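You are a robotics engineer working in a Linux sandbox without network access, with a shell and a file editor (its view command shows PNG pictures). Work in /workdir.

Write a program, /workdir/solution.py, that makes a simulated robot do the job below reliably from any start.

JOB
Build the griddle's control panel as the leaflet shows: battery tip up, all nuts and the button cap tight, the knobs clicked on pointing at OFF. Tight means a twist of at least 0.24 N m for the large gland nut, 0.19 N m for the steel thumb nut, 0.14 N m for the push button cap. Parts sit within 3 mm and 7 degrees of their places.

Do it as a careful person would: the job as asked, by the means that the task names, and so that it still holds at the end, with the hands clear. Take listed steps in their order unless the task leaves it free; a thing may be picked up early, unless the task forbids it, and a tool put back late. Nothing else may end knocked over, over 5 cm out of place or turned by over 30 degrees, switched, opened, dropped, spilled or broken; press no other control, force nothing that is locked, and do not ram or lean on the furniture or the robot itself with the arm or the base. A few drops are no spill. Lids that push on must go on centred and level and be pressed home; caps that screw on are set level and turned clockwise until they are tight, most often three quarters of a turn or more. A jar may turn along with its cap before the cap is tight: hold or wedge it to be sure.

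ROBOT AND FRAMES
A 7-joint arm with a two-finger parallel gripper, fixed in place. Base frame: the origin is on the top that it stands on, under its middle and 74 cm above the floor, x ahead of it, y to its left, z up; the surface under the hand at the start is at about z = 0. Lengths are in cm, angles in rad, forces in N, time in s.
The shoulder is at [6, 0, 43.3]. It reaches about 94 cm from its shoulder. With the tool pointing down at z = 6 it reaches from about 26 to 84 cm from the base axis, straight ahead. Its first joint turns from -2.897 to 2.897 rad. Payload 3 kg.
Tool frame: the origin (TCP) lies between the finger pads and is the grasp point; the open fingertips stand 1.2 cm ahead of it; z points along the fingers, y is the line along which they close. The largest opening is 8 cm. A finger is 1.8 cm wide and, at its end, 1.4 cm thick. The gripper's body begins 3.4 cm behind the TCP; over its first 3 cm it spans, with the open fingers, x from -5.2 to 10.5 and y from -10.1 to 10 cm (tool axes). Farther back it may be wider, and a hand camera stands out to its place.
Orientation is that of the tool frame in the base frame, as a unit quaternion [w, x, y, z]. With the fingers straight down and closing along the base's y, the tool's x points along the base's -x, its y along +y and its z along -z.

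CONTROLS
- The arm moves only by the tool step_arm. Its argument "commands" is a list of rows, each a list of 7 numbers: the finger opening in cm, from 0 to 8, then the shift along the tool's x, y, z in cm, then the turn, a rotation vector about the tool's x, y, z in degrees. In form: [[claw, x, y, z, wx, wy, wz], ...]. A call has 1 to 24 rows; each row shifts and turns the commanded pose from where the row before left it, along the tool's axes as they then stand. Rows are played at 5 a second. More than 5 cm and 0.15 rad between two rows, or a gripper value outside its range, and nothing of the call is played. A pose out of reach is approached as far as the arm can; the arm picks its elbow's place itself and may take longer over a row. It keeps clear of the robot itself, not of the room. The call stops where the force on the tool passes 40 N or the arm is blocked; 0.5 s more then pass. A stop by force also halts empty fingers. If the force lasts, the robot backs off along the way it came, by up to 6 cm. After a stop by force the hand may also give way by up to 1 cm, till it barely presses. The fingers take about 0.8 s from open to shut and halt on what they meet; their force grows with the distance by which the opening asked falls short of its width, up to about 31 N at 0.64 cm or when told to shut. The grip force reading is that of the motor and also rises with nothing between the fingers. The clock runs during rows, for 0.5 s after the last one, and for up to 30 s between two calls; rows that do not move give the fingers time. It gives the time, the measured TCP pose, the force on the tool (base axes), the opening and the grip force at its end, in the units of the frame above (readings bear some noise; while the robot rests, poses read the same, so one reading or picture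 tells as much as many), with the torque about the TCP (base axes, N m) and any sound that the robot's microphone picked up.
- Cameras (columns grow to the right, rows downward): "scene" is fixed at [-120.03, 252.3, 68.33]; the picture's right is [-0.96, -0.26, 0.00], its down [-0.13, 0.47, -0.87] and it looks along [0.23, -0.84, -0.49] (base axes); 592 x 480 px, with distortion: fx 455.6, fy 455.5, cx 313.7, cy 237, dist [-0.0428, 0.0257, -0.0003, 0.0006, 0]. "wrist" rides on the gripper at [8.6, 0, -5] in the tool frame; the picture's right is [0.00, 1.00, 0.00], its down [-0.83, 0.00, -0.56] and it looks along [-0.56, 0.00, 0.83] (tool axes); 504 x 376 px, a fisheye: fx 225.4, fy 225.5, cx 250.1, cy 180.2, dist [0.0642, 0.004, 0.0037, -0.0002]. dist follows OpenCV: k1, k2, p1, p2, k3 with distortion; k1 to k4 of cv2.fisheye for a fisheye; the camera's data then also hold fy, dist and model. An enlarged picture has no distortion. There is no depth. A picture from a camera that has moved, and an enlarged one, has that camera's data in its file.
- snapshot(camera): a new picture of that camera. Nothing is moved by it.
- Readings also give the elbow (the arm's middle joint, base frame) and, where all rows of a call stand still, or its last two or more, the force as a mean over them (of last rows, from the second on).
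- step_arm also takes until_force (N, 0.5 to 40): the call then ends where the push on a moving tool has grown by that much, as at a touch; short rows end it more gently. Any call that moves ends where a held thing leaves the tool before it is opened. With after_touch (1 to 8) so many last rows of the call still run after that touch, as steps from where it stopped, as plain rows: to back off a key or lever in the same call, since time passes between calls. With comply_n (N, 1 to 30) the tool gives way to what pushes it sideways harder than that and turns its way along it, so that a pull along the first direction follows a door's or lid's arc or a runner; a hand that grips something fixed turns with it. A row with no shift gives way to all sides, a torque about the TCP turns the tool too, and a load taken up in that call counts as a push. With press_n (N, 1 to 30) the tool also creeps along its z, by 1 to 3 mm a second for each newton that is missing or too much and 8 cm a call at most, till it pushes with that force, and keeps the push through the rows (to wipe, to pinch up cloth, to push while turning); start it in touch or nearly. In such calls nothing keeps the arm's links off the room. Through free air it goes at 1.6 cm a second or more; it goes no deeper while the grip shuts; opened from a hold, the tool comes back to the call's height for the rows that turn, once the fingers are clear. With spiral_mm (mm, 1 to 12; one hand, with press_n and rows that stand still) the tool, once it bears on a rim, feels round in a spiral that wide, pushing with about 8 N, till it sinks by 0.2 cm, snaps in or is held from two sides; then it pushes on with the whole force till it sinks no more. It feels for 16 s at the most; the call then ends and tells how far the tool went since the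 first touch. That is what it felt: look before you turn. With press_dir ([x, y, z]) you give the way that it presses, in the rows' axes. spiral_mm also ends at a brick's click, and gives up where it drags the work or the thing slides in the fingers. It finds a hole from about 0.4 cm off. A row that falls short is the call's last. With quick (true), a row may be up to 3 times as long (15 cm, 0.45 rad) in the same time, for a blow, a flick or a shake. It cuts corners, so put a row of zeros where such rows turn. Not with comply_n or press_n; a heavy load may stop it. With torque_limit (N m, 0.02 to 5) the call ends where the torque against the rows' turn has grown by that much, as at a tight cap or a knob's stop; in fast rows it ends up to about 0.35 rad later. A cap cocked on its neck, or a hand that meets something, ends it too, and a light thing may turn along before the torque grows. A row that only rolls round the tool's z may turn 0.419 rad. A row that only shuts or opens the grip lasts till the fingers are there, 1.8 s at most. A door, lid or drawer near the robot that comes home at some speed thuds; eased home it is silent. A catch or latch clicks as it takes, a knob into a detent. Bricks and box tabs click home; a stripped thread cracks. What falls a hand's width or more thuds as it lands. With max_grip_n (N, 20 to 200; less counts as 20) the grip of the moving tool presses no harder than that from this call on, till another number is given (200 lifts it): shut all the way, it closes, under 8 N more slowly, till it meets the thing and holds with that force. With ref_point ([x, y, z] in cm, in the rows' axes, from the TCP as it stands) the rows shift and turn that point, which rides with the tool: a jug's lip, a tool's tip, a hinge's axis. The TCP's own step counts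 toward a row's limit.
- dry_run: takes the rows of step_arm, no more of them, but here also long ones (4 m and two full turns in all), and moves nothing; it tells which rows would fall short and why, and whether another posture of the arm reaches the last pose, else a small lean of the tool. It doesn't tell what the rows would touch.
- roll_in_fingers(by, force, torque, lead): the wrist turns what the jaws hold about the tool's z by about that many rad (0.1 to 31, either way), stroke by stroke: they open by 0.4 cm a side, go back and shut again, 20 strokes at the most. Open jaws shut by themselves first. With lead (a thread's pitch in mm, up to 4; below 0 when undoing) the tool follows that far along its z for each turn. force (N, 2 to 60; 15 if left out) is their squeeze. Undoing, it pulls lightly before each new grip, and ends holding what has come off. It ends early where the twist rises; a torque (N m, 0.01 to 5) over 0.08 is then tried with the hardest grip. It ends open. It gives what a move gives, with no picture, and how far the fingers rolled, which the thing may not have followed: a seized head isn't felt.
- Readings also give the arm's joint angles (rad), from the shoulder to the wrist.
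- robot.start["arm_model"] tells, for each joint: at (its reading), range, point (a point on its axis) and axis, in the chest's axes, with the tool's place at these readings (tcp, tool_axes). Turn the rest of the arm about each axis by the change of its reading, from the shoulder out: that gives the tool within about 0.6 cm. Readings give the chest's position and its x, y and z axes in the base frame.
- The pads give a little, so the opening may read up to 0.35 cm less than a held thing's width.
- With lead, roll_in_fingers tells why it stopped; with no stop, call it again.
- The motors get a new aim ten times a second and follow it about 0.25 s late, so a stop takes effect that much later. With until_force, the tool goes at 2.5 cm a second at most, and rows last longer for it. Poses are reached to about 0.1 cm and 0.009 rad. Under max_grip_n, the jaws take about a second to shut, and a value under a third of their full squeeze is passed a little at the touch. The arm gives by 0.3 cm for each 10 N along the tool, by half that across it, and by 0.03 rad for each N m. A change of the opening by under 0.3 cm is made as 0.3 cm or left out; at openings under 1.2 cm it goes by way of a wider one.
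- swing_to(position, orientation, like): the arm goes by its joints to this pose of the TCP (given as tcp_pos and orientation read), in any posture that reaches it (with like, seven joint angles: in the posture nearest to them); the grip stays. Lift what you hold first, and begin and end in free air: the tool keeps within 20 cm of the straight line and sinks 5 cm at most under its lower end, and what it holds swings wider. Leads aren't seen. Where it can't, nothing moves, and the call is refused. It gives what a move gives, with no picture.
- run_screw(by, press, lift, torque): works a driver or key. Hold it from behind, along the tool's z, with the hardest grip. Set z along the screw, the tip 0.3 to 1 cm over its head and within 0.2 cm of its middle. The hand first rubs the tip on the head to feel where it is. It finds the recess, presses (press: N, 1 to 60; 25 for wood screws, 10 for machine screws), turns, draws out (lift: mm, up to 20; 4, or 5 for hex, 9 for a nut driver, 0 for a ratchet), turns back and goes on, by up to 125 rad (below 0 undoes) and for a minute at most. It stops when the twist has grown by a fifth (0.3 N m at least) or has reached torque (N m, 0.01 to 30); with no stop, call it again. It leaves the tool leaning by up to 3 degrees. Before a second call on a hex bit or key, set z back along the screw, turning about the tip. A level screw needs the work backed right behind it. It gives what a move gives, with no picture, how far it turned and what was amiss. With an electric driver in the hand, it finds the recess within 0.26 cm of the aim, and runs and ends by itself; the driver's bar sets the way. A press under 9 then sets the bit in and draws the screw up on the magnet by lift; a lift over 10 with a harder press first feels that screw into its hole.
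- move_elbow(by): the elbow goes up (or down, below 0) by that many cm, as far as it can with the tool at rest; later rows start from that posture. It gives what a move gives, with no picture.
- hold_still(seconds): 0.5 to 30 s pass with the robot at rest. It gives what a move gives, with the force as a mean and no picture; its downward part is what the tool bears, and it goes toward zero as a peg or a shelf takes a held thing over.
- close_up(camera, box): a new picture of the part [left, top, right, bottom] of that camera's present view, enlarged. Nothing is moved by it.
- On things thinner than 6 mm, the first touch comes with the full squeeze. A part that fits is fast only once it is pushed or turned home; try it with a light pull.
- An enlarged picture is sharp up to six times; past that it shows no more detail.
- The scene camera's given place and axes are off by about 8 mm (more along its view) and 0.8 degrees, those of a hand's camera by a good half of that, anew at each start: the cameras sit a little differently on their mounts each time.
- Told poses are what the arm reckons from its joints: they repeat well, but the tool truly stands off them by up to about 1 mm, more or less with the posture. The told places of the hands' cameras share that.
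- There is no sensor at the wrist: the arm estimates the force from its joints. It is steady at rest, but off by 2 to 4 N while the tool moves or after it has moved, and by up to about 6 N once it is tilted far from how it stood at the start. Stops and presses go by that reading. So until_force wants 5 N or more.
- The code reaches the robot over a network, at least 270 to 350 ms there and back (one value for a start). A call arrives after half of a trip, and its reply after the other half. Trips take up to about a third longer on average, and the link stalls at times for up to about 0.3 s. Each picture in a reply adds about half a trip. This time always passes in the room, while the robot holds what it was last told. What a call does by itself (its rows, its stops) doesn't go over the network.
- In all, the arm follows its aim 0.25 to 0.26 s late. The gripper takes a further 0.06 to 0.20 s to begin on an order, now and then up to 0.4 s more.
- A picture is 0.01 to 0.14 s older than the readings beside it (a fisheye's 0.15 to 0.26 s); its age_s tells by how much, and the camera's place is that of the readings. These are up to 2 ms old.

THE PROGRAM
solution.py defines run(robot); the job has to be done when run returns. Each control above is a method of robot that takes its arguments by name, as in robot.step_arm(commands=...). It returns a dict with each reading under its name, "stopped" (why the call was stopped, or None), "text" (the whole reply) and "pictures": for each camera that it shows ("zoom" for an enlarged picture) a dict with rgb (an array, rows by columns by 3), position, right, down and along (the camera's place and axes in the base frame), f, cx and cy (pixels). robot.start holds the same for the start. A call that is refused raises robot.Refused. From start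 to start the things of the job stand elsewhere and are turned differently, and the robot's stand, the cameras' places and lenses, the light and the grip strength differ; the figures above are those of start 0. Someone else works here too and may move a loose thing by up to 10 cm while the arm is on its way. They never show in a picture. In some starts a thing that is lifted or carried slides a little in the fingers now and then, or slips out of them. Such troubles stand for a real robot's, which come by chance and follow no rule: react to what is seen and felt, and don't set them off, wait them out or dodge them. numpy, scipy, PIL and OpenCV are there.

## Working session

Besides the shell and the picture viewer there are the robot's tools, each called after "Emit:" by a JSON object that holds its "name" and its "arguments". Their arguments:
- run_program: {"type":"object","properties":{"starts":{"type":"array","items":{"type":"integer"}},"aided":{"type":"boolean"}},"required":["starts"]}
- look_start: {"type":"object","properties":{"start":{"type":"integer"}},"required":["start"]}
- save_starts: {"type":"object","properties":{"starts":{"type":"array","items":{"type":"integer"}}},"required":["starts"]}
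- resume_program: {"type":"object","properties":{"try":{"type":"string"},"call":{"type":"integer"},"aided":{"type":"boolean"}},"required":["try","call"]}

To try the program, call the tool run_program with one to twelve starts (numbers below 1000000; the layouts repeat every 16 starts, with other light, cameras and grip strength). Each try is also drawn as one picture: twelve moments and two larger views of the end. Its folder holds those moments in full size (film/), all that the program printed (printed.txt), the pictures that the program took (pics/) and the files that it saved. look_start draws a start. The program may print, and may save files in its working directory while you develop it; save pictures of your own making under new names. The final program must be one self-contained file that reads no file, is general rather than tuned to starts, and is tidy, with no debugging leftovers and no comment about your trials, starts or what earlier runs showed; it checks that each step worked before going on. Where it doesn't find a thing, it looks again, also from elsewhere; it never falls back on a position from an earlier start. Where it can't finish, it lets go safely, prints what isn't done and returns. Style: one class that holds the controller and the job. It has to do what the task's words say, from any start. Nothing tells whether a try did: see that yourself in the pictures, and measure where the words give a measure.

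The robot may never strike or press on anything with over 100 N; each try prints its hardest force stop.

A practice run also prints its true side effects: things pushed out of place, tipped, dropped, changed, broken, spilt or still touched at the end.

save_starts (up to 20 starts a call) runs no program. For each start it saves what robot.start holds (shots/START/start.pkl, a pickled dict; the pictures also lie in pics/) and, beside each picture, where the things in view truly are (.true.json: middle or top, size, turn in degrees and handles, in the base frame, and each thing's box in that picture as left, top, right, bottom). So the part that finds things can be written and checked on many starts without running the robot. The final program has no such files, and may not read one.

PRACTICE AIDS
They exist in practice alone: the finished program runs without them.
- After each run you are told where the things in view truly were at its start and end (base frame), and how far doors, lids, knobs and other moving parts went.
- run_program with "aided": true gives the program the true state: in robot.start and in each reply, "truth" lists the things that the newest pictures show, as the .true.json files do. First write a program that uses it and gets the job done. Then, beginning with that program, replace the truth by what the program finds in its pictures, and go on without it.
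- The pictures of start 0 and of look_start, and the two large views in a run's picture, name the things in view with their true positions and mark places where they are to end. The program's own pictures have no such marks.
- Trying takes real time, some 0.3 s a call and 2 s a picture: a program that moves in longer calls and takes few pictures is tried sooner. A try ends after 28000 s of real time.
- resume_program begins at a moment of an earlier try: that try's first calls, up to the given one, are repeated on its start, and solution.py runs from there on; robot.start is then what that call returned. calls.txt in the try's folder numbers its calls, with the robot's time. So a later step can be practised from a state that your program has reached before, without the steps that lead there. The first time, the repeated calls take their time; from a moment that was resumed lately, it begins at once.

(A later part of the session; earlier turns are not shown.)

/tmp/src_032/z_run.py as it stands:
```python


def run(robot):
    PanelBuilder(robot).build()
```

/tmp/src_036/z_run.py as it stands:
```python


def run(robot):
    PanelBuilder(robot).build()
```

```bash
cd /workdir && sed -n 100,186p src/g_hand.py; sed -n 268,467p src/g_hand.py
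```

```text
                yield self.odd_holds(thing, (axis, -axis), solids), min(part.height + 0.7, 8.0)

    def grasps(self, thing, step):
        """Ways to take a part, as (cost, poses), in groups with the opening that they need.

        The long fascia is best taken in a posture that leads straight on to its place.
        """
        part, solids = thing.part, self.obstacles(but=thing)
        screens = [solid for solid in solids if solid.centre[2] + solid.half[2] > 3.0]
        for ends, width in self.holds(thing, solids):
            ways = []
            for cost, poses in self.clear_approaches(ends, width, solids) if ends else ():
                eye = self.view_at(*poses[0]).pos
                cost += 3.0 * self.is_hidden(eye, thing.pos + part.height * thing.rot[:, 2], screens)
                if part in KEYED and self.stands(thing):
                    cost += self.placing_cost(step, self.in_hand(thing, *poses[-1]))
                if np.isfinite(cost):
                    ways.append((cost, poses))
            if part is FASCIA_PART:
                yield [(cost + more, poses + poses[:1] + onward) for cost, poses in ways
                       for more, onward in self.placings(step, self.in_hand(thing, *poses[-1]))], width
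            yield ways, width

    @staticmethod
    def span(held):
        """How wide a part is between the fingers."""
        return held.part.height if abs(held.rot[1, 2]) > 0.7 else 2 * held.part.radius

    @staticmethod
    def in_hand(thing, pos, rot):
        """A thing's pose in the axes of a tool pose."""
        return Loose(thing.part, (thing.pos - pos) @ rot, rot.T @ thing.rot)

    def look_closely(self, thing):
        """Finds a loose part exactly; gives None if it is not there any more."""
        part = thing.part
        if part is FASCIA_PART:
            view = self.zoom(thing.pos + 1.4 * UP, 10.0)
            seen = self.locate(view, FASCIA, thing.pos, thing.rot, (0.8, 0.8, 0), (1, 1, 0, 0, 0, 0.03))
        else:
            view = self.zoom(middle_of(thing), max(3.5, 0.6 * part.height))
            reach, slack = ((0.8, 0.8, 0), STANDING) if self.stands(thing) else (NUDGE[:3], NUDGE)
            seen = self.locate(view, part.shape, thing.pos, thing.rot, reach, slack)
        self.forget(thing)
        if seen.score < (0.6 * part.least_score if self.stands(thing) else 0.2):
            self.slips.append(thing.pos)
            return None
        self.loose.append(self.as_loose(view, part, seen) if self.stands(thing) else thing)
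        return self.loose[-1]

    def take(self, thing, step):
        """Picks a part up; tells whether the hand holds it."""
        part = thing.part
        for ways, width in self.grasps(thing, step):
            poses = self.go_to_best(ways)
            if poses:
                break
        else:
            if not (part in SLENDER and self.stands(thing)):
                self.drag(thing)
            return False
        seen = self.look_closely(thing)
        if seen is None or np.linalg.norm(seen.pos - thing.pos) > 0.4:
            return False
        back, over, pos = (pos + seen.pos - thing.pos for pos, _ in poses[:3])
        rot = (seen.rot @ thing.rot.T if part is FASCIA_PART else LEVEL) @ poses[0][1]
        self.claw = width
        reached = self.lower(over, rot, 0.5) and self.lower(pos, rot)
        if reached:
            self.set_claw(0.0)
        held = self.in_hand(seen, self.pos, self.rot)
        if reached and self.grips(self.span(held)):
            self.forget(seen)
            self.held, back = held, back + (part.grips[-1] - 1.5) * UP
        else:
            self.misses.append((pos, rot))
            self.set_claw(width)
            if reached or part in self.tumbled:
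                self.forget(seen)
                self.lose_track(part, seen.pos)
        self.play(self.rows([(over, rot)] * int(self.pos[2] < over[2]) + [(back, rot)], 2.0))
        self.rise()
        return self.held is not None

    def grips(self, span):
        return -0.6 < self.width - span < 0.3

            self.forget(seen)
            self.lose_track(thing.part, end)

    def best_release(self, held):
        """How a held part is best let go over a flat floor to end upright: cost, foot height and axes."""
        part, (x, _, z) = held.part, held.rot[:, 2]
        rots = tool_down(0.0, wrap(np.arange(-52, 53) * 0.06 - np.arctan2(x, -z)))
        axes = rots @ held.rot
        tilts = np.arccos(np.clip(axes[:, 2, 2], -1, 1))
        touching = np.maximum(-part.height * np.cos(tilts), 0.0) + part.radius * np.sin(tilts)
        hand = (self.hand_points(self.span(held) + 1.0, 3.0) - held.pos) @ rots[:, 2].T
        drop = np.maximum(0.15 - hand.min(0) - touching, 0.0)
        if part in SLENDER:
            cost = np.where(tilts < 0.03, 0.0, 1.0 + np.abs(tilts - np.pi / 2)) + 5.0 * drop
        else:
            cost = tilts + 0.4 * drop + 9.0 * (drop > 0.9)
        cost += 0.05 * (1 + rots[:, 2, 2]) + 0.5 * np.maximum(rots[:, 2, 2] + 0.55, 0.0)
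        cost += 9.0 * (rots[:, 2, 2] > -0.2)
        return cost.min(), (touching + drop)[cost.argmin()], axes[cost.argmin()]

    def free_spots(self, part, solids):
        """Places on the table and in the trays for a part, as (cost, place), the roomiest first."""
        spots = [self.on_panel(0.0) + (grid((9, 3, 0), 1.5) + (0, 12, 0)) @ self.panel.rot.T]
        for tray in self.trays:
            spots.append(tray.pos + (grid((6, 9, 0), 3.0) + 0.4 * UP) @ tray.rot.T)
            spots.append(tray.pos + (grid((8, 0, 0), 4.0) + (0, -21, 0)) @ tray.rot.T)
        spots, found = np.vstack(spots), []
        body = (self.load_points() - self.held.pos) @ self.held.rot * FLAT + 1.2 * UP
        turns = np.array([0.0, np.pi]) if part is FASCIA_PART else np.arange(0, 2 * np.pi, np.pi / 4)
        hands = np.array([self.panel.rot @ tool_down(turn, lean) for turn in turns for lean in (0.0, 0.4)])
        for spot in spots[self.clearance(spots, self.panel.rot, body, solids) > 0.7]:
            room = self.hand_room(spot + 2.2 * UP, hands, self.opening_for(part) + 1.0, solids)
            stretch = abs(np.linalg.norm(spot[:2] - SHOULDER[:2]) - 45.0)
            carry = np.linalg.norm(spot - self.pos)
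            found.append((6.0 * np.mean(room < 0.4) + 0.06 * stretch + 0.02 * carry, spot))
        return sorted(found, key=lambda option: option[0])

    def put_down(self):
        """Sets the held part down on a free spot, as upright as the hand can; tells whether it did."""
        part, solids = self.held.part, self.obstacles()
        (_, height, axes), width = self.best_release(self.held), min(self.span(self.held) + 1.0, 8.0)
        turns = np.arange(0, 2 * np.pi, np.pi / (1 if part is FASCIA_PART else 6))
        ways = self.panel.rot @ rot_z(turns) @ axes
        feet = (height + 0.3) * UP - part.height / 2 * ways[:, :, 2] * FLAT
        spots, poses = self.free_spots(part, solids), None
        while spots and not poses:
            ends = [(cost, *self.tool_for(spot + foot, way))
                    for cost, spot in spots[:8] for foot, way in zip(feet, ways)]
            poses = self.go_to_best(list(self.clear_approaches(ends, width, solids)))
            spots = spots[8:]
        if not poses:
            return False
        (back, rot), (over, _), (pos, _) = poses
        self.lower(over, rot, 0.5)
        if not self.lower(pos - 0.5 * UP, rot, 0.1, 6.0):
            self.move(self.pos + 0.15 * UP)
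        if axes[2, 2] > 0.999 and part not in self.tumbled or part is FASCIA_PART:
            yaw = heading(rot @ self.held.rot[:, 0])
            self.loose.append(Loose(part, self.on_floor(self.foot()), rot_z(yaw)))
            self.held = None
        else:
            self.lose_track(part, self.foot())
        self.set_claw(width)
        self.play(self.rows([(over, rot), (back, rot)], 2.0))
        self.rise()
        return True

    # ------------------------------------------------------------------ bringing it to its place

    def foot(self):
        return self.pos + self.rot @ self.held.pos

    def tool_for(self, foot, axes, held=None):
        """The tool pose that puts a held part at a pose."""
        held = held or self.held
        rot = axes @ held.rot.T
        return foot - rot @ held.pos, rot

    def placings(self, step, held):
        """Ways to bring a held part to its place, as (cost, poses)."""
        part, place, solids = step.part, self.on_panel(step.x), self.obstacles(but_at=step.x)
        high = max(step.mouth + 2.5 + part.radius, self.panel_top + 1.2) * UP
        low = max(step.seat + 0.3, step.mouth - 3.0 if part is BATTERY_PART else 0.0) * UP
        width, options = self.opening_for(part), []
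        for turn in (0.0,) if part in KEYED else np.arange(0, 2 * np.pi, np.pi / 12):
            axes = self.panel.rot @ rot_z(turn)
            poses = [self.tool_for(place + z, axes, held) for z in (high, low)]
            room = self.hand_room(*poses[1], width, solids)
            if room < 0.1:
                continue
            cost = 4.0 * max(0.6 - room, 0.0)
            if part is FASCIA_PART:
                for more, side in enumerate((12.0, 10.0, -12.0, -10.0)):
                    aside = self.tool_for(place + high + side * axes[:, 1], axes, held)
                    if self.air_room(*aside) > 0.5:
                        options.append((cost + more, [aside] + poses))
                continue
            cost += 3.0 * self.is_hidden(self.view_at(*poses[0]).pos, place + step.mouth * UP, solids)
            options.append((cost, poses))
            for count in (2, 4) if step.torque else ():
                turned = [self.tool_for(place + step.seat * UP, axes @ rot_z(-0.4 * (k + 1)), held)
                          for k in range(count)]
                if min(self.hand_room(*pose, width, solids) for pose in turned) > 0.3:
                    options.append((cost - 0.3 * count, poses + turned, 0.4 * count))
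        return options

    def placing_cost(self, step, held):
        return min([cost + self.posture_for(*way)[0] for cost, *way in self.placings(step, held)],
                   default=np.inf)

    def look_at_held(self):
        """Finds exactly how the part sits in the fingers, also if it has slid or tipped in them."""
        part = self.held.part
        foot, axes = self.foot(), self.rot @ self.held.rot
        if part is FASCIA_PART:
            ahead = np.sign(axes[:, 0] @ self.rot[:, 0]) * axes[:, 0]
            views = [self.zoom(foot + x * ahead + 1.4 * UP, 3.5) for x in (7.0, -12.0)]
            slack = (0.2, 0.1, 0.2, 0.01, 0.03, 0.02)
        else:
            half = max(2.3 + 0.3 * part.radius, 0.6 * part.height)
            views = [self.zoom(foot + axes[:, 2] * part.height / 2, half)]
            slack = (0.1, 0.1, 0.3, 0.02, 0.02, 0)
        best = None
        for tips, reach in (((0.0,), (0.3, 0.2, 0.4)), (np.arange(-4, 5) * 0.08, (0.8, 0.4, 1.2))):
            for tip in tips:
                turn = turned_by(tip * self.rot[:, 1])
                seen = self.locate(views[0], part.shape, self.pos + turn @ (foot - self.pos), turn @ axes,
                                   reach, slack)
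                seen = self.fit(views, part.shape, *seen[:2], slack)
                best = seen if best is None or seen.score > best.score + 0.02 else best
            if best.score > (0.42 if part is FASCIA_PART else 0.52):
                break
        if best.score < 0.33:
            return False
        rot = self.pointer_near(views[0], *best[:2], 15) if part is KNOB_PART else best.rot
        self.held = self.in_hand(Loose(part, best.pos, rot), self.pos, self.rot)
        return True

    def look_at_place(self, step):
        """Finds exactly where the held part has to go, and moves the panel's frame onto it."""
        x = step.x
        if step.part is FASCIA_PART:
            x = VALVES[1] if self.rot[:, 0] @ self.panel.rot[:, 0] > 0 else IGNITER
        view = self.zoom(self.on_panel(x, min(step.mouth, 8.0) - 1.0), 3.2)
        seen = self.locate(view, self.station(x), self.on_panel(x), LEVEL, (0.8, 0.8, 0), STANDING)
        if seen.score < 0.38:
            return False
        shift = seen.pos - self.on_panel(x)
        self.panel = self.panel._replace(pos=self.panel.pos + shift)
        return step.part not in KEYED or np.linalg.norm(shift) < 0.4

    def line_up(self, step):
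        """Brings the held part over its place; gives the axes that it is to have there, or None."""
        for _ in range(4):
            before = self.held
            upright = before.rot[2, 2] < -0.97 and self.grips(2 * step.part.radius)
            poses = upright and self.go_to_best(self.placings(step, before))
            if not poses or not self.look_at_held():
                return None
            if (np.linalg.norm(self.held.pos - before.pos) > 0.5
                    or np.linalg.norm(self.held.rot - before.rot) > 0.15):
                continue
            if self.look_at_place(step):
                planned = poses[0][1] @ before.rot
                return self.panel.rot if step.part in KEYED else rot_z(heading(planned[:, 0]))
            self.variety += 1.0
            if step.part is not FASCIA_PART:
                self.check_panel()
        return None

    # ------------------------------------------------------------------ fitting it

    def insert(self, step, axes):
        """Lowers the held part onto or into its place; tells whether it is caught there."""
        place, self.snapped = self.on_panel(step.x), False
        deepest = step.mouth - 3.0 if step.part is BATTERY_PART else step.seat - 0.3
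        if step.part is FASCIA_PART:
            self.move(*self.tool_for(place + self.foot()[2] * UP, axes))
        self.settle(*self.tool_for(place + (step.mouth + 0.5) * UP, axes))
        for attempt in range(3):
            if attempt:
                self.feel_round()
            if self.foot()[2] > step.caught:
                self.lower(self.pos + (deepest - self.foot()[2]) * UP, step=0.25)
            if self.foot()[2] < step.caught:
                return True
        self.rise()
        return False

    def feel_round(self):
        """Feels for the way in with a part that bears on a rim."""
        self.play([[self.claw, 0, 0, 0, 0, 0, 0]] * 4, press_n=8.0, spiral_mm=3.0,
                  press_dir=(-UP @ self.rot).tolist())

    def let_go(self):
        self.panel_top = max(self.panel_top, self.foot()[2] + self.held.part.height)
        part, self.held = self.held.part, None
        self.set_claw(self.opening_for(part))
        self.rise()
```

```bash
cd /workdir && ls runs/037_start116/pics | grep png | sed -n 66,110p | tr '\n' ' '; cat dev/pics.py; cat src/a_steps.py; cat dev/full.py | head -70
```

```text
317_zoom.png 328_zoom.png 329_zoom.png 335_zoom.png 338_zoom.png 340_zoom.png 341_wrist.png 346_zoom.png 354_zoom.png 356_zoom.png 357_wrist.png 361_zoom.png 368_zoom.png 370_zoom.png 371_wrist.png 375_zoom.png 383_zoom.png 384_zoom.png 385_zoom.png 397_zoom.png 398_zoom.png 399_zoom.png 412_zoom.png 413_zoom.png 414_zoom.png 426_zoom.png 427_zoom.png 428_zoom.png 441_zoom.png 442_zoom.png 443_zoom.png 455_zoom.png 456_zoom.png 457_zoom.png 470_zoom.png 471_zoom.png 472_zoom.png 483_zoom.png 484_zoom.png 485_zoom.png 497_zoom.png 498_zoom.png 499_zoom.png 511_zoom.png 512_zoom.png """pics.py RUN:N ... -> m.png"""
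import sys; sys.path.insert(0,'/workdir/dev')
from st import *
ims=[]
for x in sys.argv[1:]:
    r,n=x.split(':'); a=restore(r.replace('-','_start'),int(n)); im=np.clip((a.v.rgb/255)**0.7*255,0,255).astype(np.uint8)
    im=cv2.resize(im,(420,int(420*im.shape[0]/im.shape[1])),interpolation=cv2.INTER_AREA); im=np.pad(im,((0,max(0,420-im.shape[0])),(0,0),(0,0)))[:420]
    cv2.putText(im,x,(4,14),0,0.5,(255,255,0),1); ims.append(im)
while len(ims)%3: ims.append(ims[0]*0)
cv2.imwrite('/workdir/m.png',np.vstack([np.hstack(ims[i:i+3]) for i in range(0,len(ims),3)])[...,::-1])

# A tint is a range that brightness, redness or blueness keeps to at a (radius, height) on a
# part. They are logarithms, taken against the trays' cardboard.
Tint = namedtuple("Tint", "radius height channel low high")
BRIGHT, RED, BLUE = range(3)

# A part has a radius where it is held, and heights of the TCP over its foot to hold it at. Its
# tints show where it stands upright, its hues however it lies. Fallen, it is held at its waist.
Part = namedtuple("Part", "name shape radius height grips waist least_score tints hues")
SPINDLE_PART = Part("valve spindle", SPINDLE, 0.5, 7.4, (6.4,), 4.9, 0.35,
                    (Tint(0.2, 5.5, BLUE, -9, -0.2),),
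                    (Tint(0.3, 1.0, BLUE, -9, 0.0), Tint(0.3, 6.0, BLUE, -9, 0.0)))
BUSH_PART = Part("seal bush", BUSH, 0.78, 1.6, (2.2, 2.45), 0.9, 0.5,
                 (Tint(0.66, 1.6, BRIGHT, 0.1, 9), Tint(0.66, 1.6, BLUE, 0.17, 9)),
                 (Tint(0.6, 0.8, BRIGHT, -0.6, 9), Tint(0.6, 0.8, BLUE, 0.1, 9)))
GLAND_PART = Part("gland nut", GLAND_NUT, 1.68, 1.8, (2.25, 2.6), 0.9, 0.68,
                  (Tint(1.1, 1.8, BLUE, -9, 0.18), Tint(0.2, 1.8, BRIGHT, -9, -0.3)),
                  (Tint(1.3, 0.9, BLUE, -9, 0.1),))
BATTERY_PART = Part("battery", BATTERY, 0.71, 5.05, (4.6,), 3.6, 0.33,
                    (Tint(0.7, 2.4, RED, 0.25, 9),),
                    (Tint(0.4, 0.6, RED, 0.25, 9), Tint(0.4, 4.5, RED, -9, 0.1)))
THUMB_PART = Part("thumb nut", THUMB_NUT, 1.17, 1.5, (1.6, 2.3), 1.05, 0.72,
                  (Tint(0.75, 1.5, BLUE, 0.15, 9),), (Tint(0.9, 1.05, BLUE, 0.05, 9),))
CAP_PART = Part("button cap", CAP, 1.58, 2.4, (1.8, 2.3), 0.9, 0.58,
                (Tint(0.5, 2.4, RED, 0.4, 9), Tint(1.25, 1.9, BLUE, 0.1, 9)),
                (Tint(1.3, 0.9, BRIGHT, -9, -0.2),))
BEZEL_PART = Part("bezel", BEZEL, 2.16, 1.5, (2.0, 2.3), 1.1, 0.55,
                  (Tint(1.4, 1.5, BLUE, 0.1, 9),), (Tint(1.6, 1.1, BLUE, -0.15, 9),))
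KNOB_PART = Part("knob", KNOB, 1.79, 2.8, (1.7, 2.3), 0.8, 0.45,
                 (Tint(1.3, 1.65, BRIGHT, -9, -0.2), Tint(1.3, 1.65, BLUE, 0.1, 9),
                  Tint(0.7, 2.4, RED, -9, 0.35)),
                 (Tint(1.4, 0.8, BRIGHT, -9, -0.2), Tint(0.4, 2.2, BRIGHT, -9, -0.2)))
FASCIA_PART = Part("fascia", FASCIA, 2.8, 1.4, (1.45, 1.7, 1.95), 0.7, 0.5, (), ())
TRAY_PARTS = ((GLAND_PART, BUSH_PART, SPINDLE_PART, BATTERY_PART),
              (CAP_PART, BEZEL_PART, THUMB_PART, KNOB_PART))
KEYED = (FASCIA_PART, KNOB_PART)
SLENDER = (SPINDLE_PART, BATTERY_PART)

# Groups of (leans, shifts off the part's middle) for the hand, the plainest first.
GRASPS = (((0.0,), (0.0,)), ((0.0,), (-0.25, 0.25)), ((-0.17, 0.17), (0.0,)),
          ((-0.35, 0.35), (0.0,)), ((-0.55, -0.75), (0.0,)))
FASCIA_GRASPS = (((0.0,), (0.0, -1.5, 1.5, -3.0, 3.0)),)
VIEWPOINTS = ((0.0, 0.0, 0.0), (9.0, 4.0, 0.0), (-4.0, -9.0, 0.0), (-7.0, 7.0, 0.0))

# A step puts a part on the manifold at x. Its foot meets the panel at the height mouth, cannot
# fall off any more under the height caught, and is home at the height seat. A part with a
# torque is screwed there.
Step = namedtuple("Step", "part x mouth caught seat torque", defaults=(0.0,))
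FASCIA_TOP = 6.68
PITCH = 0.14
STEPS = (
    *(Step(SPINDLE_PART, x, VALVE_TOP, 3.0, 1.8) for x in VALVES),
    *(Step(BUSH_PART, x, 9.2, 5.0, 3.8) for x in VALVES),
    *(Step(GLAND_PART, x, 7.7, 4.85, 4.0, 0.24) for x in VALVES),
    Step(BATTERY_PART, IGNITER, 7.6, 5.5, 3.2),
    Step(FASCIA_PART, 0.0, 8.0, 5.7, FASCIA_TOP - 1.4),
    *(Step(THUMB_PART, x, 8.0, 7.7, 6.7, 0.19) for x in POSTS),
    Step(CAP_PART, IGNITER, 8.0, 7.47, 6.9, 0.14),
    *(Step(BEZEL_PART, x, 9.2, 7.0, 6.17) for x in VALVES),
    *(Step(KNOB_PART, x, 9.2, 8.6, 7.95) for x in VALVES),
)

Loose = namedtuple("Loose", "part pos rot")


def middle_of(thing):
    return thing.pos + thing.part.height / 2 * thing.rot[:, 2]


class Failure(Exception):
    """A step cannot be finished."""


class Slip(Exception):
    """The held part has left the fingers."""

def main(a):
    if RESUME:
        a.prepare = lambda: None
        global STEPS
        todo, a.do_step = a.do_step, lambda step: a.done.remove(step) if step in a.done else todo(step)
    a.build()
```

```bash
cd /workdir && python - <<'E'
import cv2, numpy as np
d='runs/037_start116/pics/'
fs=['317_zoom','328_zoom','329_zoom','335_zoom','341_wrist','346_zoom','357_wrist','361_zoom','375_zoom','383_zoom','384_zoom','385_zoom']
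ims=[]
for f in fs:
    im=cv2.imread(d+f+'.png'); im=np.clip((im/255)**0.7*255,0,255).astype(np.uint8)
    im=cv2.resize(im,(400,int(400*im.shape[0]/im.shape[1])),interpolation=cv2.INTER_AREA); im=np.pad(im,((0,max(0,400-im.shape[0])),(0,0),(0,0)))[:400]
    cv2.putText(im,f,(4,14),0,0.5,(0,255,255),1); ims.append(im)
cv2.imwrite('m.png',np.vstack([np.hstack(ims[i:i+4]) for i in range(0,12,4)]))
E
cat src/a_shapes.py; cat build.py
```

```text
# A shape is what the camera looks for: turned profiles at (x, y), and straight edges.
# A profile lists (radius, height) corners and runs round the material.
# What lies under its floor, or behind the profiles of its cover, does not show.
Shape = namedtuple("Shape", "turned edges floor cover", defaults=((), -np.inf, ()))


def lathe(*profile):
    return Shape(((0.0, 0.0, profile),))


def placed(shape, x, y=0.0, z=0.0):
    """The turned profiles of a shape, shifted."""
    return tuple((a + x, b + y, tuple((r, h + z) for r, h in profile))
                 for a, b, profile in shape.turned)


def lifted(edges, z):
    return tuple(tuple((x, y, h + z) for x, y, h in edge) for edge in edges)


def frame(x0, x1, y0, y1, z0, z1=None):
    """The edges of a rectangle that rises from z0 at y0 to z1 at y1."""
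    z1 = z0 if z1 is None else z1
    corners = ((x0, y0, z0), (x1, y0, z0), (x1, y1, z1), (x0, y1, z1))
    return tuple(zip(corners, corners[1:] + corners[:1]))


SPINDLE = lathe((0, 0), (0.77, 0), (0.77, 1.92), (0.7, 2.0), (0.5, 2.0), (0.5, 7.28), (0.39, 7.4),
                (0, 7.4))
BUSH = lathe((0.53, 0), (0.78, 0), (0.78, 1.56), (0.75, 1.6), (0.56, 1.6), (0.53, 1.56))
GLAND_NUT = lathe((1.36, 0), (1.69, 0), (1.69, 1.5), (1.66, 1.74), (1.6, 1.8), (0.6, 1.8),
                  (0.54, 1.74), (0.54, 1.5), (1.36, 1.5))
BATTERY = lathe((0, 0), (0.71, 0), (0.71, 3.6), (0.71, 4.8), (0.6, 4.9), (0.27, 4.9), (0.27, 5.05),
                (0, 5.05))
THUMB_NUT = lathe((0.38, 0), (0.67, 0), (0.72, 0.05), (0.72, 0.5), (1.135, 0.5), (1.185, 0.55),
                  (1.185, 1.45), (1.135, 1.5), (0.38, 1.5), (0.33, 1.45), (0.33, 0.05))
CAP = lathe((1.25, 0), (1.58, 0), (1.58, 1.5), (1.56, 1.8), (1.46, 1.9), (0.9, 1.9), (0.9, 2.3),
            (0.8, 2.4), (0, 2.4), (0, 1.5), (1.25, 1.5))
BEZEL = lathe((0.66, 0), (0.95, 0), (1.04, 0.09), (1.04, 0.6), (2.09, 0.6), (2.18, 0.69),
              (2.18, 1.42), (2.1, 1.5), (0.65, 1.5), (0.57, 1.42), (0.57, 0.09))
KNOB = lathe((0.55, 0), (1.8, 0), (1.8, 1.3), (1.76, 1.55), (1.67, 1.65), (0, 1.65), (0, 1.25),
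             (0.55, 1.25))
POINTER = Shape((), frame(-1.6, -0.2, -0.2, 0.2, 2.78))

VALVE = lathe((0, 1.2), (1.5, 1.2), (1.5, 1.75), (1.27, 1.8), (1.32, 3.6), (1.32, 4.48), (1.2, 4.6),
              (0.93, 4.6), (0.83, 4.5), (0.83, 1.8), (0, 1.8))
TUBE = lathe((0, 1.2), (1.5, 1.2), (1.5, 3.15), (1.2, 3.2), (1.2, 7.5), (1.1, 7.6), (0.86, 7.6),
             (0.76, 7.5), (0.76, 3.0), (0, 3.0))
POST = lathe((0, 1.2), (0.8, 1.2), (0.8, 6.35), (0.75, 6.4), (0.3, 6.4), (0.3, 7.85), (0.18, 8.0),
             (0, 8.0))
VALVE_TOP = 4.6

# Places along the manifold's x axis, which points away from the igniter.
IGNITER, VALVES, POSTS = -7.8, (0.0, 7.2), (-13.5, 13.5)
MANIFOLD = Shape(
    placed(TUBE, IGNITER) + placed(VALVE, VALVES[0]) + placed(VALVE, VALVES[1])
    + placed(POST, POSTS[0]) + placed(POST, POSTS[1]),
    frame(-15.7, 15.7, -5.4, 5.8, 1.2) + frame(-3.95, 13.1, 3.55, 5.25, 2.4))
FASCIA = Shape(
    tuple((x, 0.0, ((r, 1.4),)) for x, r in (
        (IGNITER, 1.28), (VALVES[0], 1.08), (VALVES[1], 1.08), (POSTS[0], 0.38), (POSTS[1], 0.38))),
    frame(-15.15, 15.15, -2.8, 2.8, 1.4))
TRAY = Shape((), frame(-10.9, 10.9, -13.4, 13.4, 1.4) + frame(-10.6, 10.6, -13.1, 13.1, 1.4))
HOLDERS = Shape(tuple((x, 8.5, ((0.82, 0.4), (1.2, 0.4), (1.2, 1.6), (0.82, 1.6))) for x in (-6.0, 0.0, 6.0)))
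LEAFLET = Shape((), frame(-21.0, 21.0, 0.0, 15.4, 0.8, 26.5))

View = namedtuple("View", "rgb log pos axes focal centre dist tool_pos tool_rot width fields")
Sighting = namedtuple("Sighting", "pos rot score")
FAINT_EDGE = 0.04

# How free a fit is to shift and turn a thing, along and about the thing's own axes.
STANDING = (0.5, 0.5, 0, 0, 0, 0)
TUMBLED = (0.5, 0.5, 0.5, 0.2, 0.2, 0.05)
NUDGE = (0.1, 0.1, 0.1, 0, 0, 0)
"""build.py final | build.py MAIN.py [run_dir call]"""
import sys,glob,base64,zlib,re
src=''.join(open(f).read() for f in sorted(glob.glob('/workdir/src/[a-y]_*.py')))
if sys.argv[1]=='final':
    out=src+open('/workdir/src/z_run.py').read()
else:
    res=None
    if len(sys.argv)>2: res=(int(sys.argv[3]),base64.b64encode(zlib.compress(open('/workdir/runs/%s/c%03d.pkl'%(sys.argv[2],int(sys.argv[3])),'rb').read())).decode())
    T="survey check_panel check_spot take line_up look_at_held look_at_place insert feel_round tighten resists click go_to_turn drag look_at_fitted put_down try_step check_fascia examine finish".split()
    out=src+'\nRESUME=%r\nTRACED=%r\n'%(res,T)+open('/workdir/dev/harness.py').read()+open(sys.argv[1]).read()
open('/workdir/solution.py','w').write(out); compile(out,'solution.py','exec'); print(len(out.splitlines()),'lines')
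```

View /workdir/m.png

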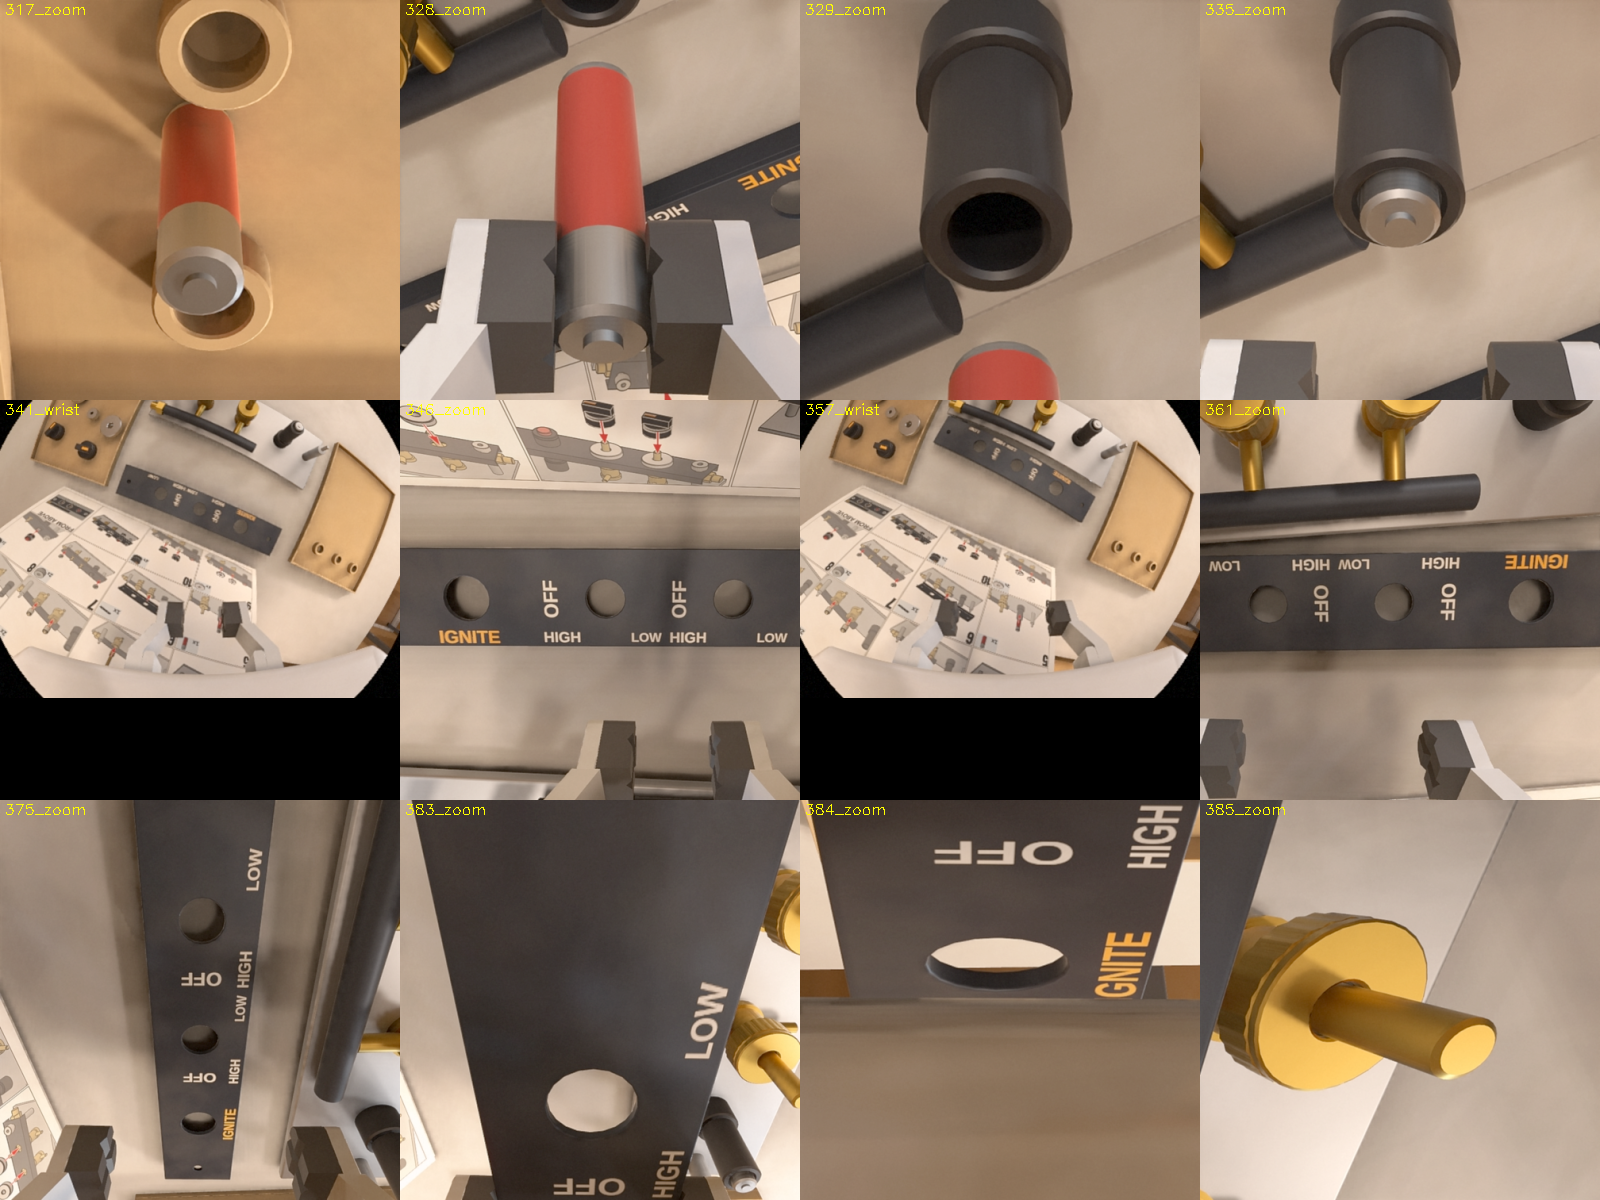

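```bash
cd /workdir && python build.py dev/full.py && cat dev/harness.py | cut -c1-220 | head -80
```

```text
2143 lines

import pickle, base64, time as _time, zlib
np.set_printoptions(precision=2, suppress=True, linewidth=220)
PARTS = {p.name: p for p in (*TRAY_PARTS[0], *TRAY_PARTS[1], FASCIA_PART)}
SHAPE_NAMES = {id(v): k for k, v in list(globals().items()) if isinstance(v, Shape)}

class NoRobot:
    n = 0
    def log(s, *a): print(*a)

class Spy:
    def __init__(s, robot, n=0):
        s.r, s.start, s.Refused, s.n = robot, robot.start, robot.Refused, n
        s.f = open('log.txt', 'w'); s.truth = []; s.pics = []; s.t = 0
    def log(s, *a): print(*a, file=s.f, flush=True)
    def __getattr__(s, name):
        def call(**k):
            d = ' '.join('%s=%s' % (a[:5], b if not isinstance(b, float) else round(b, 2)) for a, b in k.items() if a not in ('commands', 'press_dir', 'like', 'orientation', 'camera', 'position', 'box'))
            if 'commands' in k:
                c = np.array(k['commands']); m = c[:, 1:].sum(0); d += ' %dr c%.1f [%.2f %.2f %.2f %.0fd]' % (len(c), c[-1, 0], *m[:3], m[5])
            try: o = getattr(s.r, name)(**k)
            except s.Refused as e:
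                s.log('   REFUSED', name, d, str(e)[:120]); raise
            s.n += 1; s.t = o.get('time', s.t); s.last = o
            if name == 'swing_to' and not o['stopped']: s.log('  #%d swing %.1f %.1f %.1f' % (s.n, *o['tcp_pos']), np.round(o['joint angles'], 1).tolist(), o.get('heard') or '')
            elif name not in ('snapshot', 'close_up', 'dry_run'):
                extra = {a: str(b)[:150] for a, b in o.items() if a not in KNOWN and not a.startswith('joints allow') and not a.startswith('stopped in') and a not in ('mean force', 'stops so far')}
                s.log('  #%d t%.0f %s %s > %.2f %.2f %.2f F %.0f %.0f %.1f Tz %.2f w%.2f' % (s.n, s.t, name[:4], d.strip(), *o['tcp_pos'], *o['contact_force'], o['wrist_torque'][2], o['width']), ('STOP ' + str(o['stopped
            elif name == 'dry_run' and o.get('would fall short'): s.log('  #%d short' % s.n, str(o['would fall short'])[:150])
            if 'truth' in o and o.get('pictures'): s.truth = o['truth']
            return o
        return call
KNOWN = {'stopped', 'text', 'time', 'tcp_pos', 'orientation', 'contact_force', 'wrist_torque', 'width', 'grasp_force', 'joint angles', 'elbow', 'chest position', 'chest axes', 'pictures', 'truth'}

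class Dev(PanelBuilder):
    depth = 0
    def log(s, *a): s.robot.log(*a)
    def view_from(s, picture):
        v = super().view_from(picture); v.fields['n'] = s.robot.n
        if s.robot.n and not isinstance(s.robot, NoRobot):
            p = dict(picture); p['rgb'] = cv2.imencode('.png', p['rgb'])[1]
            pickle.dump(dict(pic=p, pos=s.pos, rot=s.rot, width=s.width, state=s.state(), truth=s.robot.truth), open('v%03d.pkl' % s.robot.n, 'wb'))
        return v
    def state(s):
        d = {k: v for k, v in s.__dict__.items() if k not in ('robot', 'reply', 'lens', 'depth', 'fits', 'dice') and not callable(v)}
        def enc(x):
            if isinstance(x, Loose): return ('L', x.part.name, x.pos, x.rot) if x.part is PARTS[x.part.name] else ('F', x.part.name, x.pos, x.rot, x.part.radius, x.part.height)
            if isinstance(x, Step): return ('S', STEPS.index(x) if x in STEPS else [(t.part.name, t.x) for t in STEPS].index((x.part.name, x.x)))
            if isinstance(x, Part): return ('P', x.name)
            if isinstance(x, Sighting): return ('G', *x)
            if isinstance(x, Solid): return ('W', *x)
            if isinstance(x, list): return [enc(y) for y in x]
            return x
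        d = {k: enc(v) for k, v in d.items()}
        d['lens'] = tuple(s.lens._replace(rgb=None, log=None, fields={}))
        return d
    def restore(s, d):
        def dec(x):
            if isinstance(x, tuple) and x and isinstance(x[0], str):
                if x[0] == 'F': return Loose(PARTS[x[1]]._replace(radius=x[4], height=x[5]), *x[2:4])
                return PARTS[x[1]] if x[0] == 'P' else Loose(PARTS[x[1]], *x[2:]) if x[0] == 'L' else STEPS[x[1]] if x[0] == 'S' else Solid(*x[1:]) if x[0] == 'W' else Sighting(*x[1:])
            if isinstance(x, list): return [dec(y) for y in x]
            return x
        s.slips, s.dice, s.variety, s.panel_top, s.snapped = [], np.random.default_rng(0), 0.0, 8.0, False
        s.misses, s.tumbled, s.joint_error = [], [], np.zeros(7)
        s.__dict__.update({k: dec(v) for k, v in d.items()})
        s.lens = View(*d['lens'])._replace(rgb=np.zeros((376, 504, 3), np.float32))
    def checkpoint(s, tag=''):
        pickle.dump(s.state(), open('c%03d.pkl' % s.robot.n, 'wb')); s.log('CHECKPOINT', s.robot.n, tag)
    def show(s, kind, view, shape, pos, seen):
        name = SHAPE_NAMES.get(id(shape), 'station')
        if not hasattr(s, 'fits'): s.fits = []
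        s.fits.append((view.fields.get('n'), name, tuple(shape), seen.pos, seen.rot, seen.score, s.mount_error.copy()))
        s.log('     %s %s v%s s%.2f %.2f %.2f %.2f d %.2f %.2f %.2f' % (kind, name, view.fields.get('n'), seen.score, *seen.pos, *(seen.pos - pos)), 'yaw %.1f tilt %.1f' % (np.degrees(heading(seen.rot[:, 0])), np.degrees
    def locate(s, view, shape, pos, rot, *a, **k):
        s.depth += 1; seen = super().locate(view, shape, pos, rot, *a, **k); s.depth -= 1
        if not s.depth: s.show('locate', view, shape, pos, seen)
        return seen
    def fit(s, views, shape, pos, rot, *a, **k):
        seen = super().fit(views, shape, pos, rot, *a, **k)
```

Emit:
{"name": "run_program", "arguments": {"starts": [116]}}

```text
start 116: the program ran to its end; ended at 1466 s after 675 calls; force stops 0; side effects: none; picture: runs/038_start116/film.png
truly, at the start (base frame, cm): gas manifold middle [30.3, -2.3, 4.0], turned -138.0 degrees; black fascia panel middle [42.2, -15.5, 0.7], turned -135.0 degrees; brass valve spindle middle [66.5, 12.8, 4.1], turned -135.0 degrees; white seal bush middle [57.5, 29.9, 0.8], turned -126.0 degrees; brass valve spindle middle [58.0, 4.3, 4.1], turned -135.0 degrees; white seal bush middle [53.1, 7.0, 1.2], turned 136.0 degrees; red igniter battery middle [64.1, 9.9, 2.9], turned 65.0 degrees; large gland nut middle [60.4, 22.5, 1.3], turned 18.0 degrees; large gland nut middle [48.1, 12.5, 1.3], turned 176.0 degrees; valve part tray middle [56.2, 14.5, 0.8], turned -135.0 degrees; small cooking plate middle [52.4, 21.9, -13.6], turned -135.0 degrees; camp grill knob middle [44.6, 34.7, -13.7], turned -135.0 degrees; camp grill plate tray middle [51.6, 22.6, -14.4], turned -135.0 degrees; long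 wind guard middle [61.7, 12.6, -11.7], turned -135.0 degrees; camp grill knob middle [49.1, 39.3, -13.7], turned -135.0 degrees
truly, at the end (base frame, cm): gas manifold middle [30.3, -2.5, 4.0], turned -138.0 degrees; black fascia panel middle [30.2, -2.4, 6.0], turned -138.0 degrees; chrome bezel middle [30.1, -2.4, 6.8], turned 89.0 degrees; chrome bezel middle [24.9, -7.1, 6.8], turned -18.0 degrees; steel thumb nut middle [40.0, 6.8, 7.4], turned -56.0 degrees; burner knob middle [30.1, -2.3, 9.3], turned -139.0 degrees; steel thumb nut middle [20.1, -11.5, 7.4], turned -26.0 degrees; burner knob middle [24.8, -7.2, 9.3], turned -139.0 degrees; push button cap middle [35.8, 2.9, 8.1], turned -48.0 degrees; control panel leaflet middle [48.0, -31.3, 13.3], turned -137.0 degrees; valve part tray middle [56.1, 14.5, 0.8], turned -135.0 degrees; knob tray middle [13.8, -27.9, 0.7], turned -135.0 degrees
SLIP 334 [ 36.79 -14.48  14.52]
The control panel is built.
 spi:35 spi:35 bus:44 bus(2):60 nut:102 nut:142 bat:35 fas(3):156 nut(2):186 nut:236 cap:114 bez:39 bez:40 kno:69 kno:37 | calls 661 time 1465 cpu 176
```

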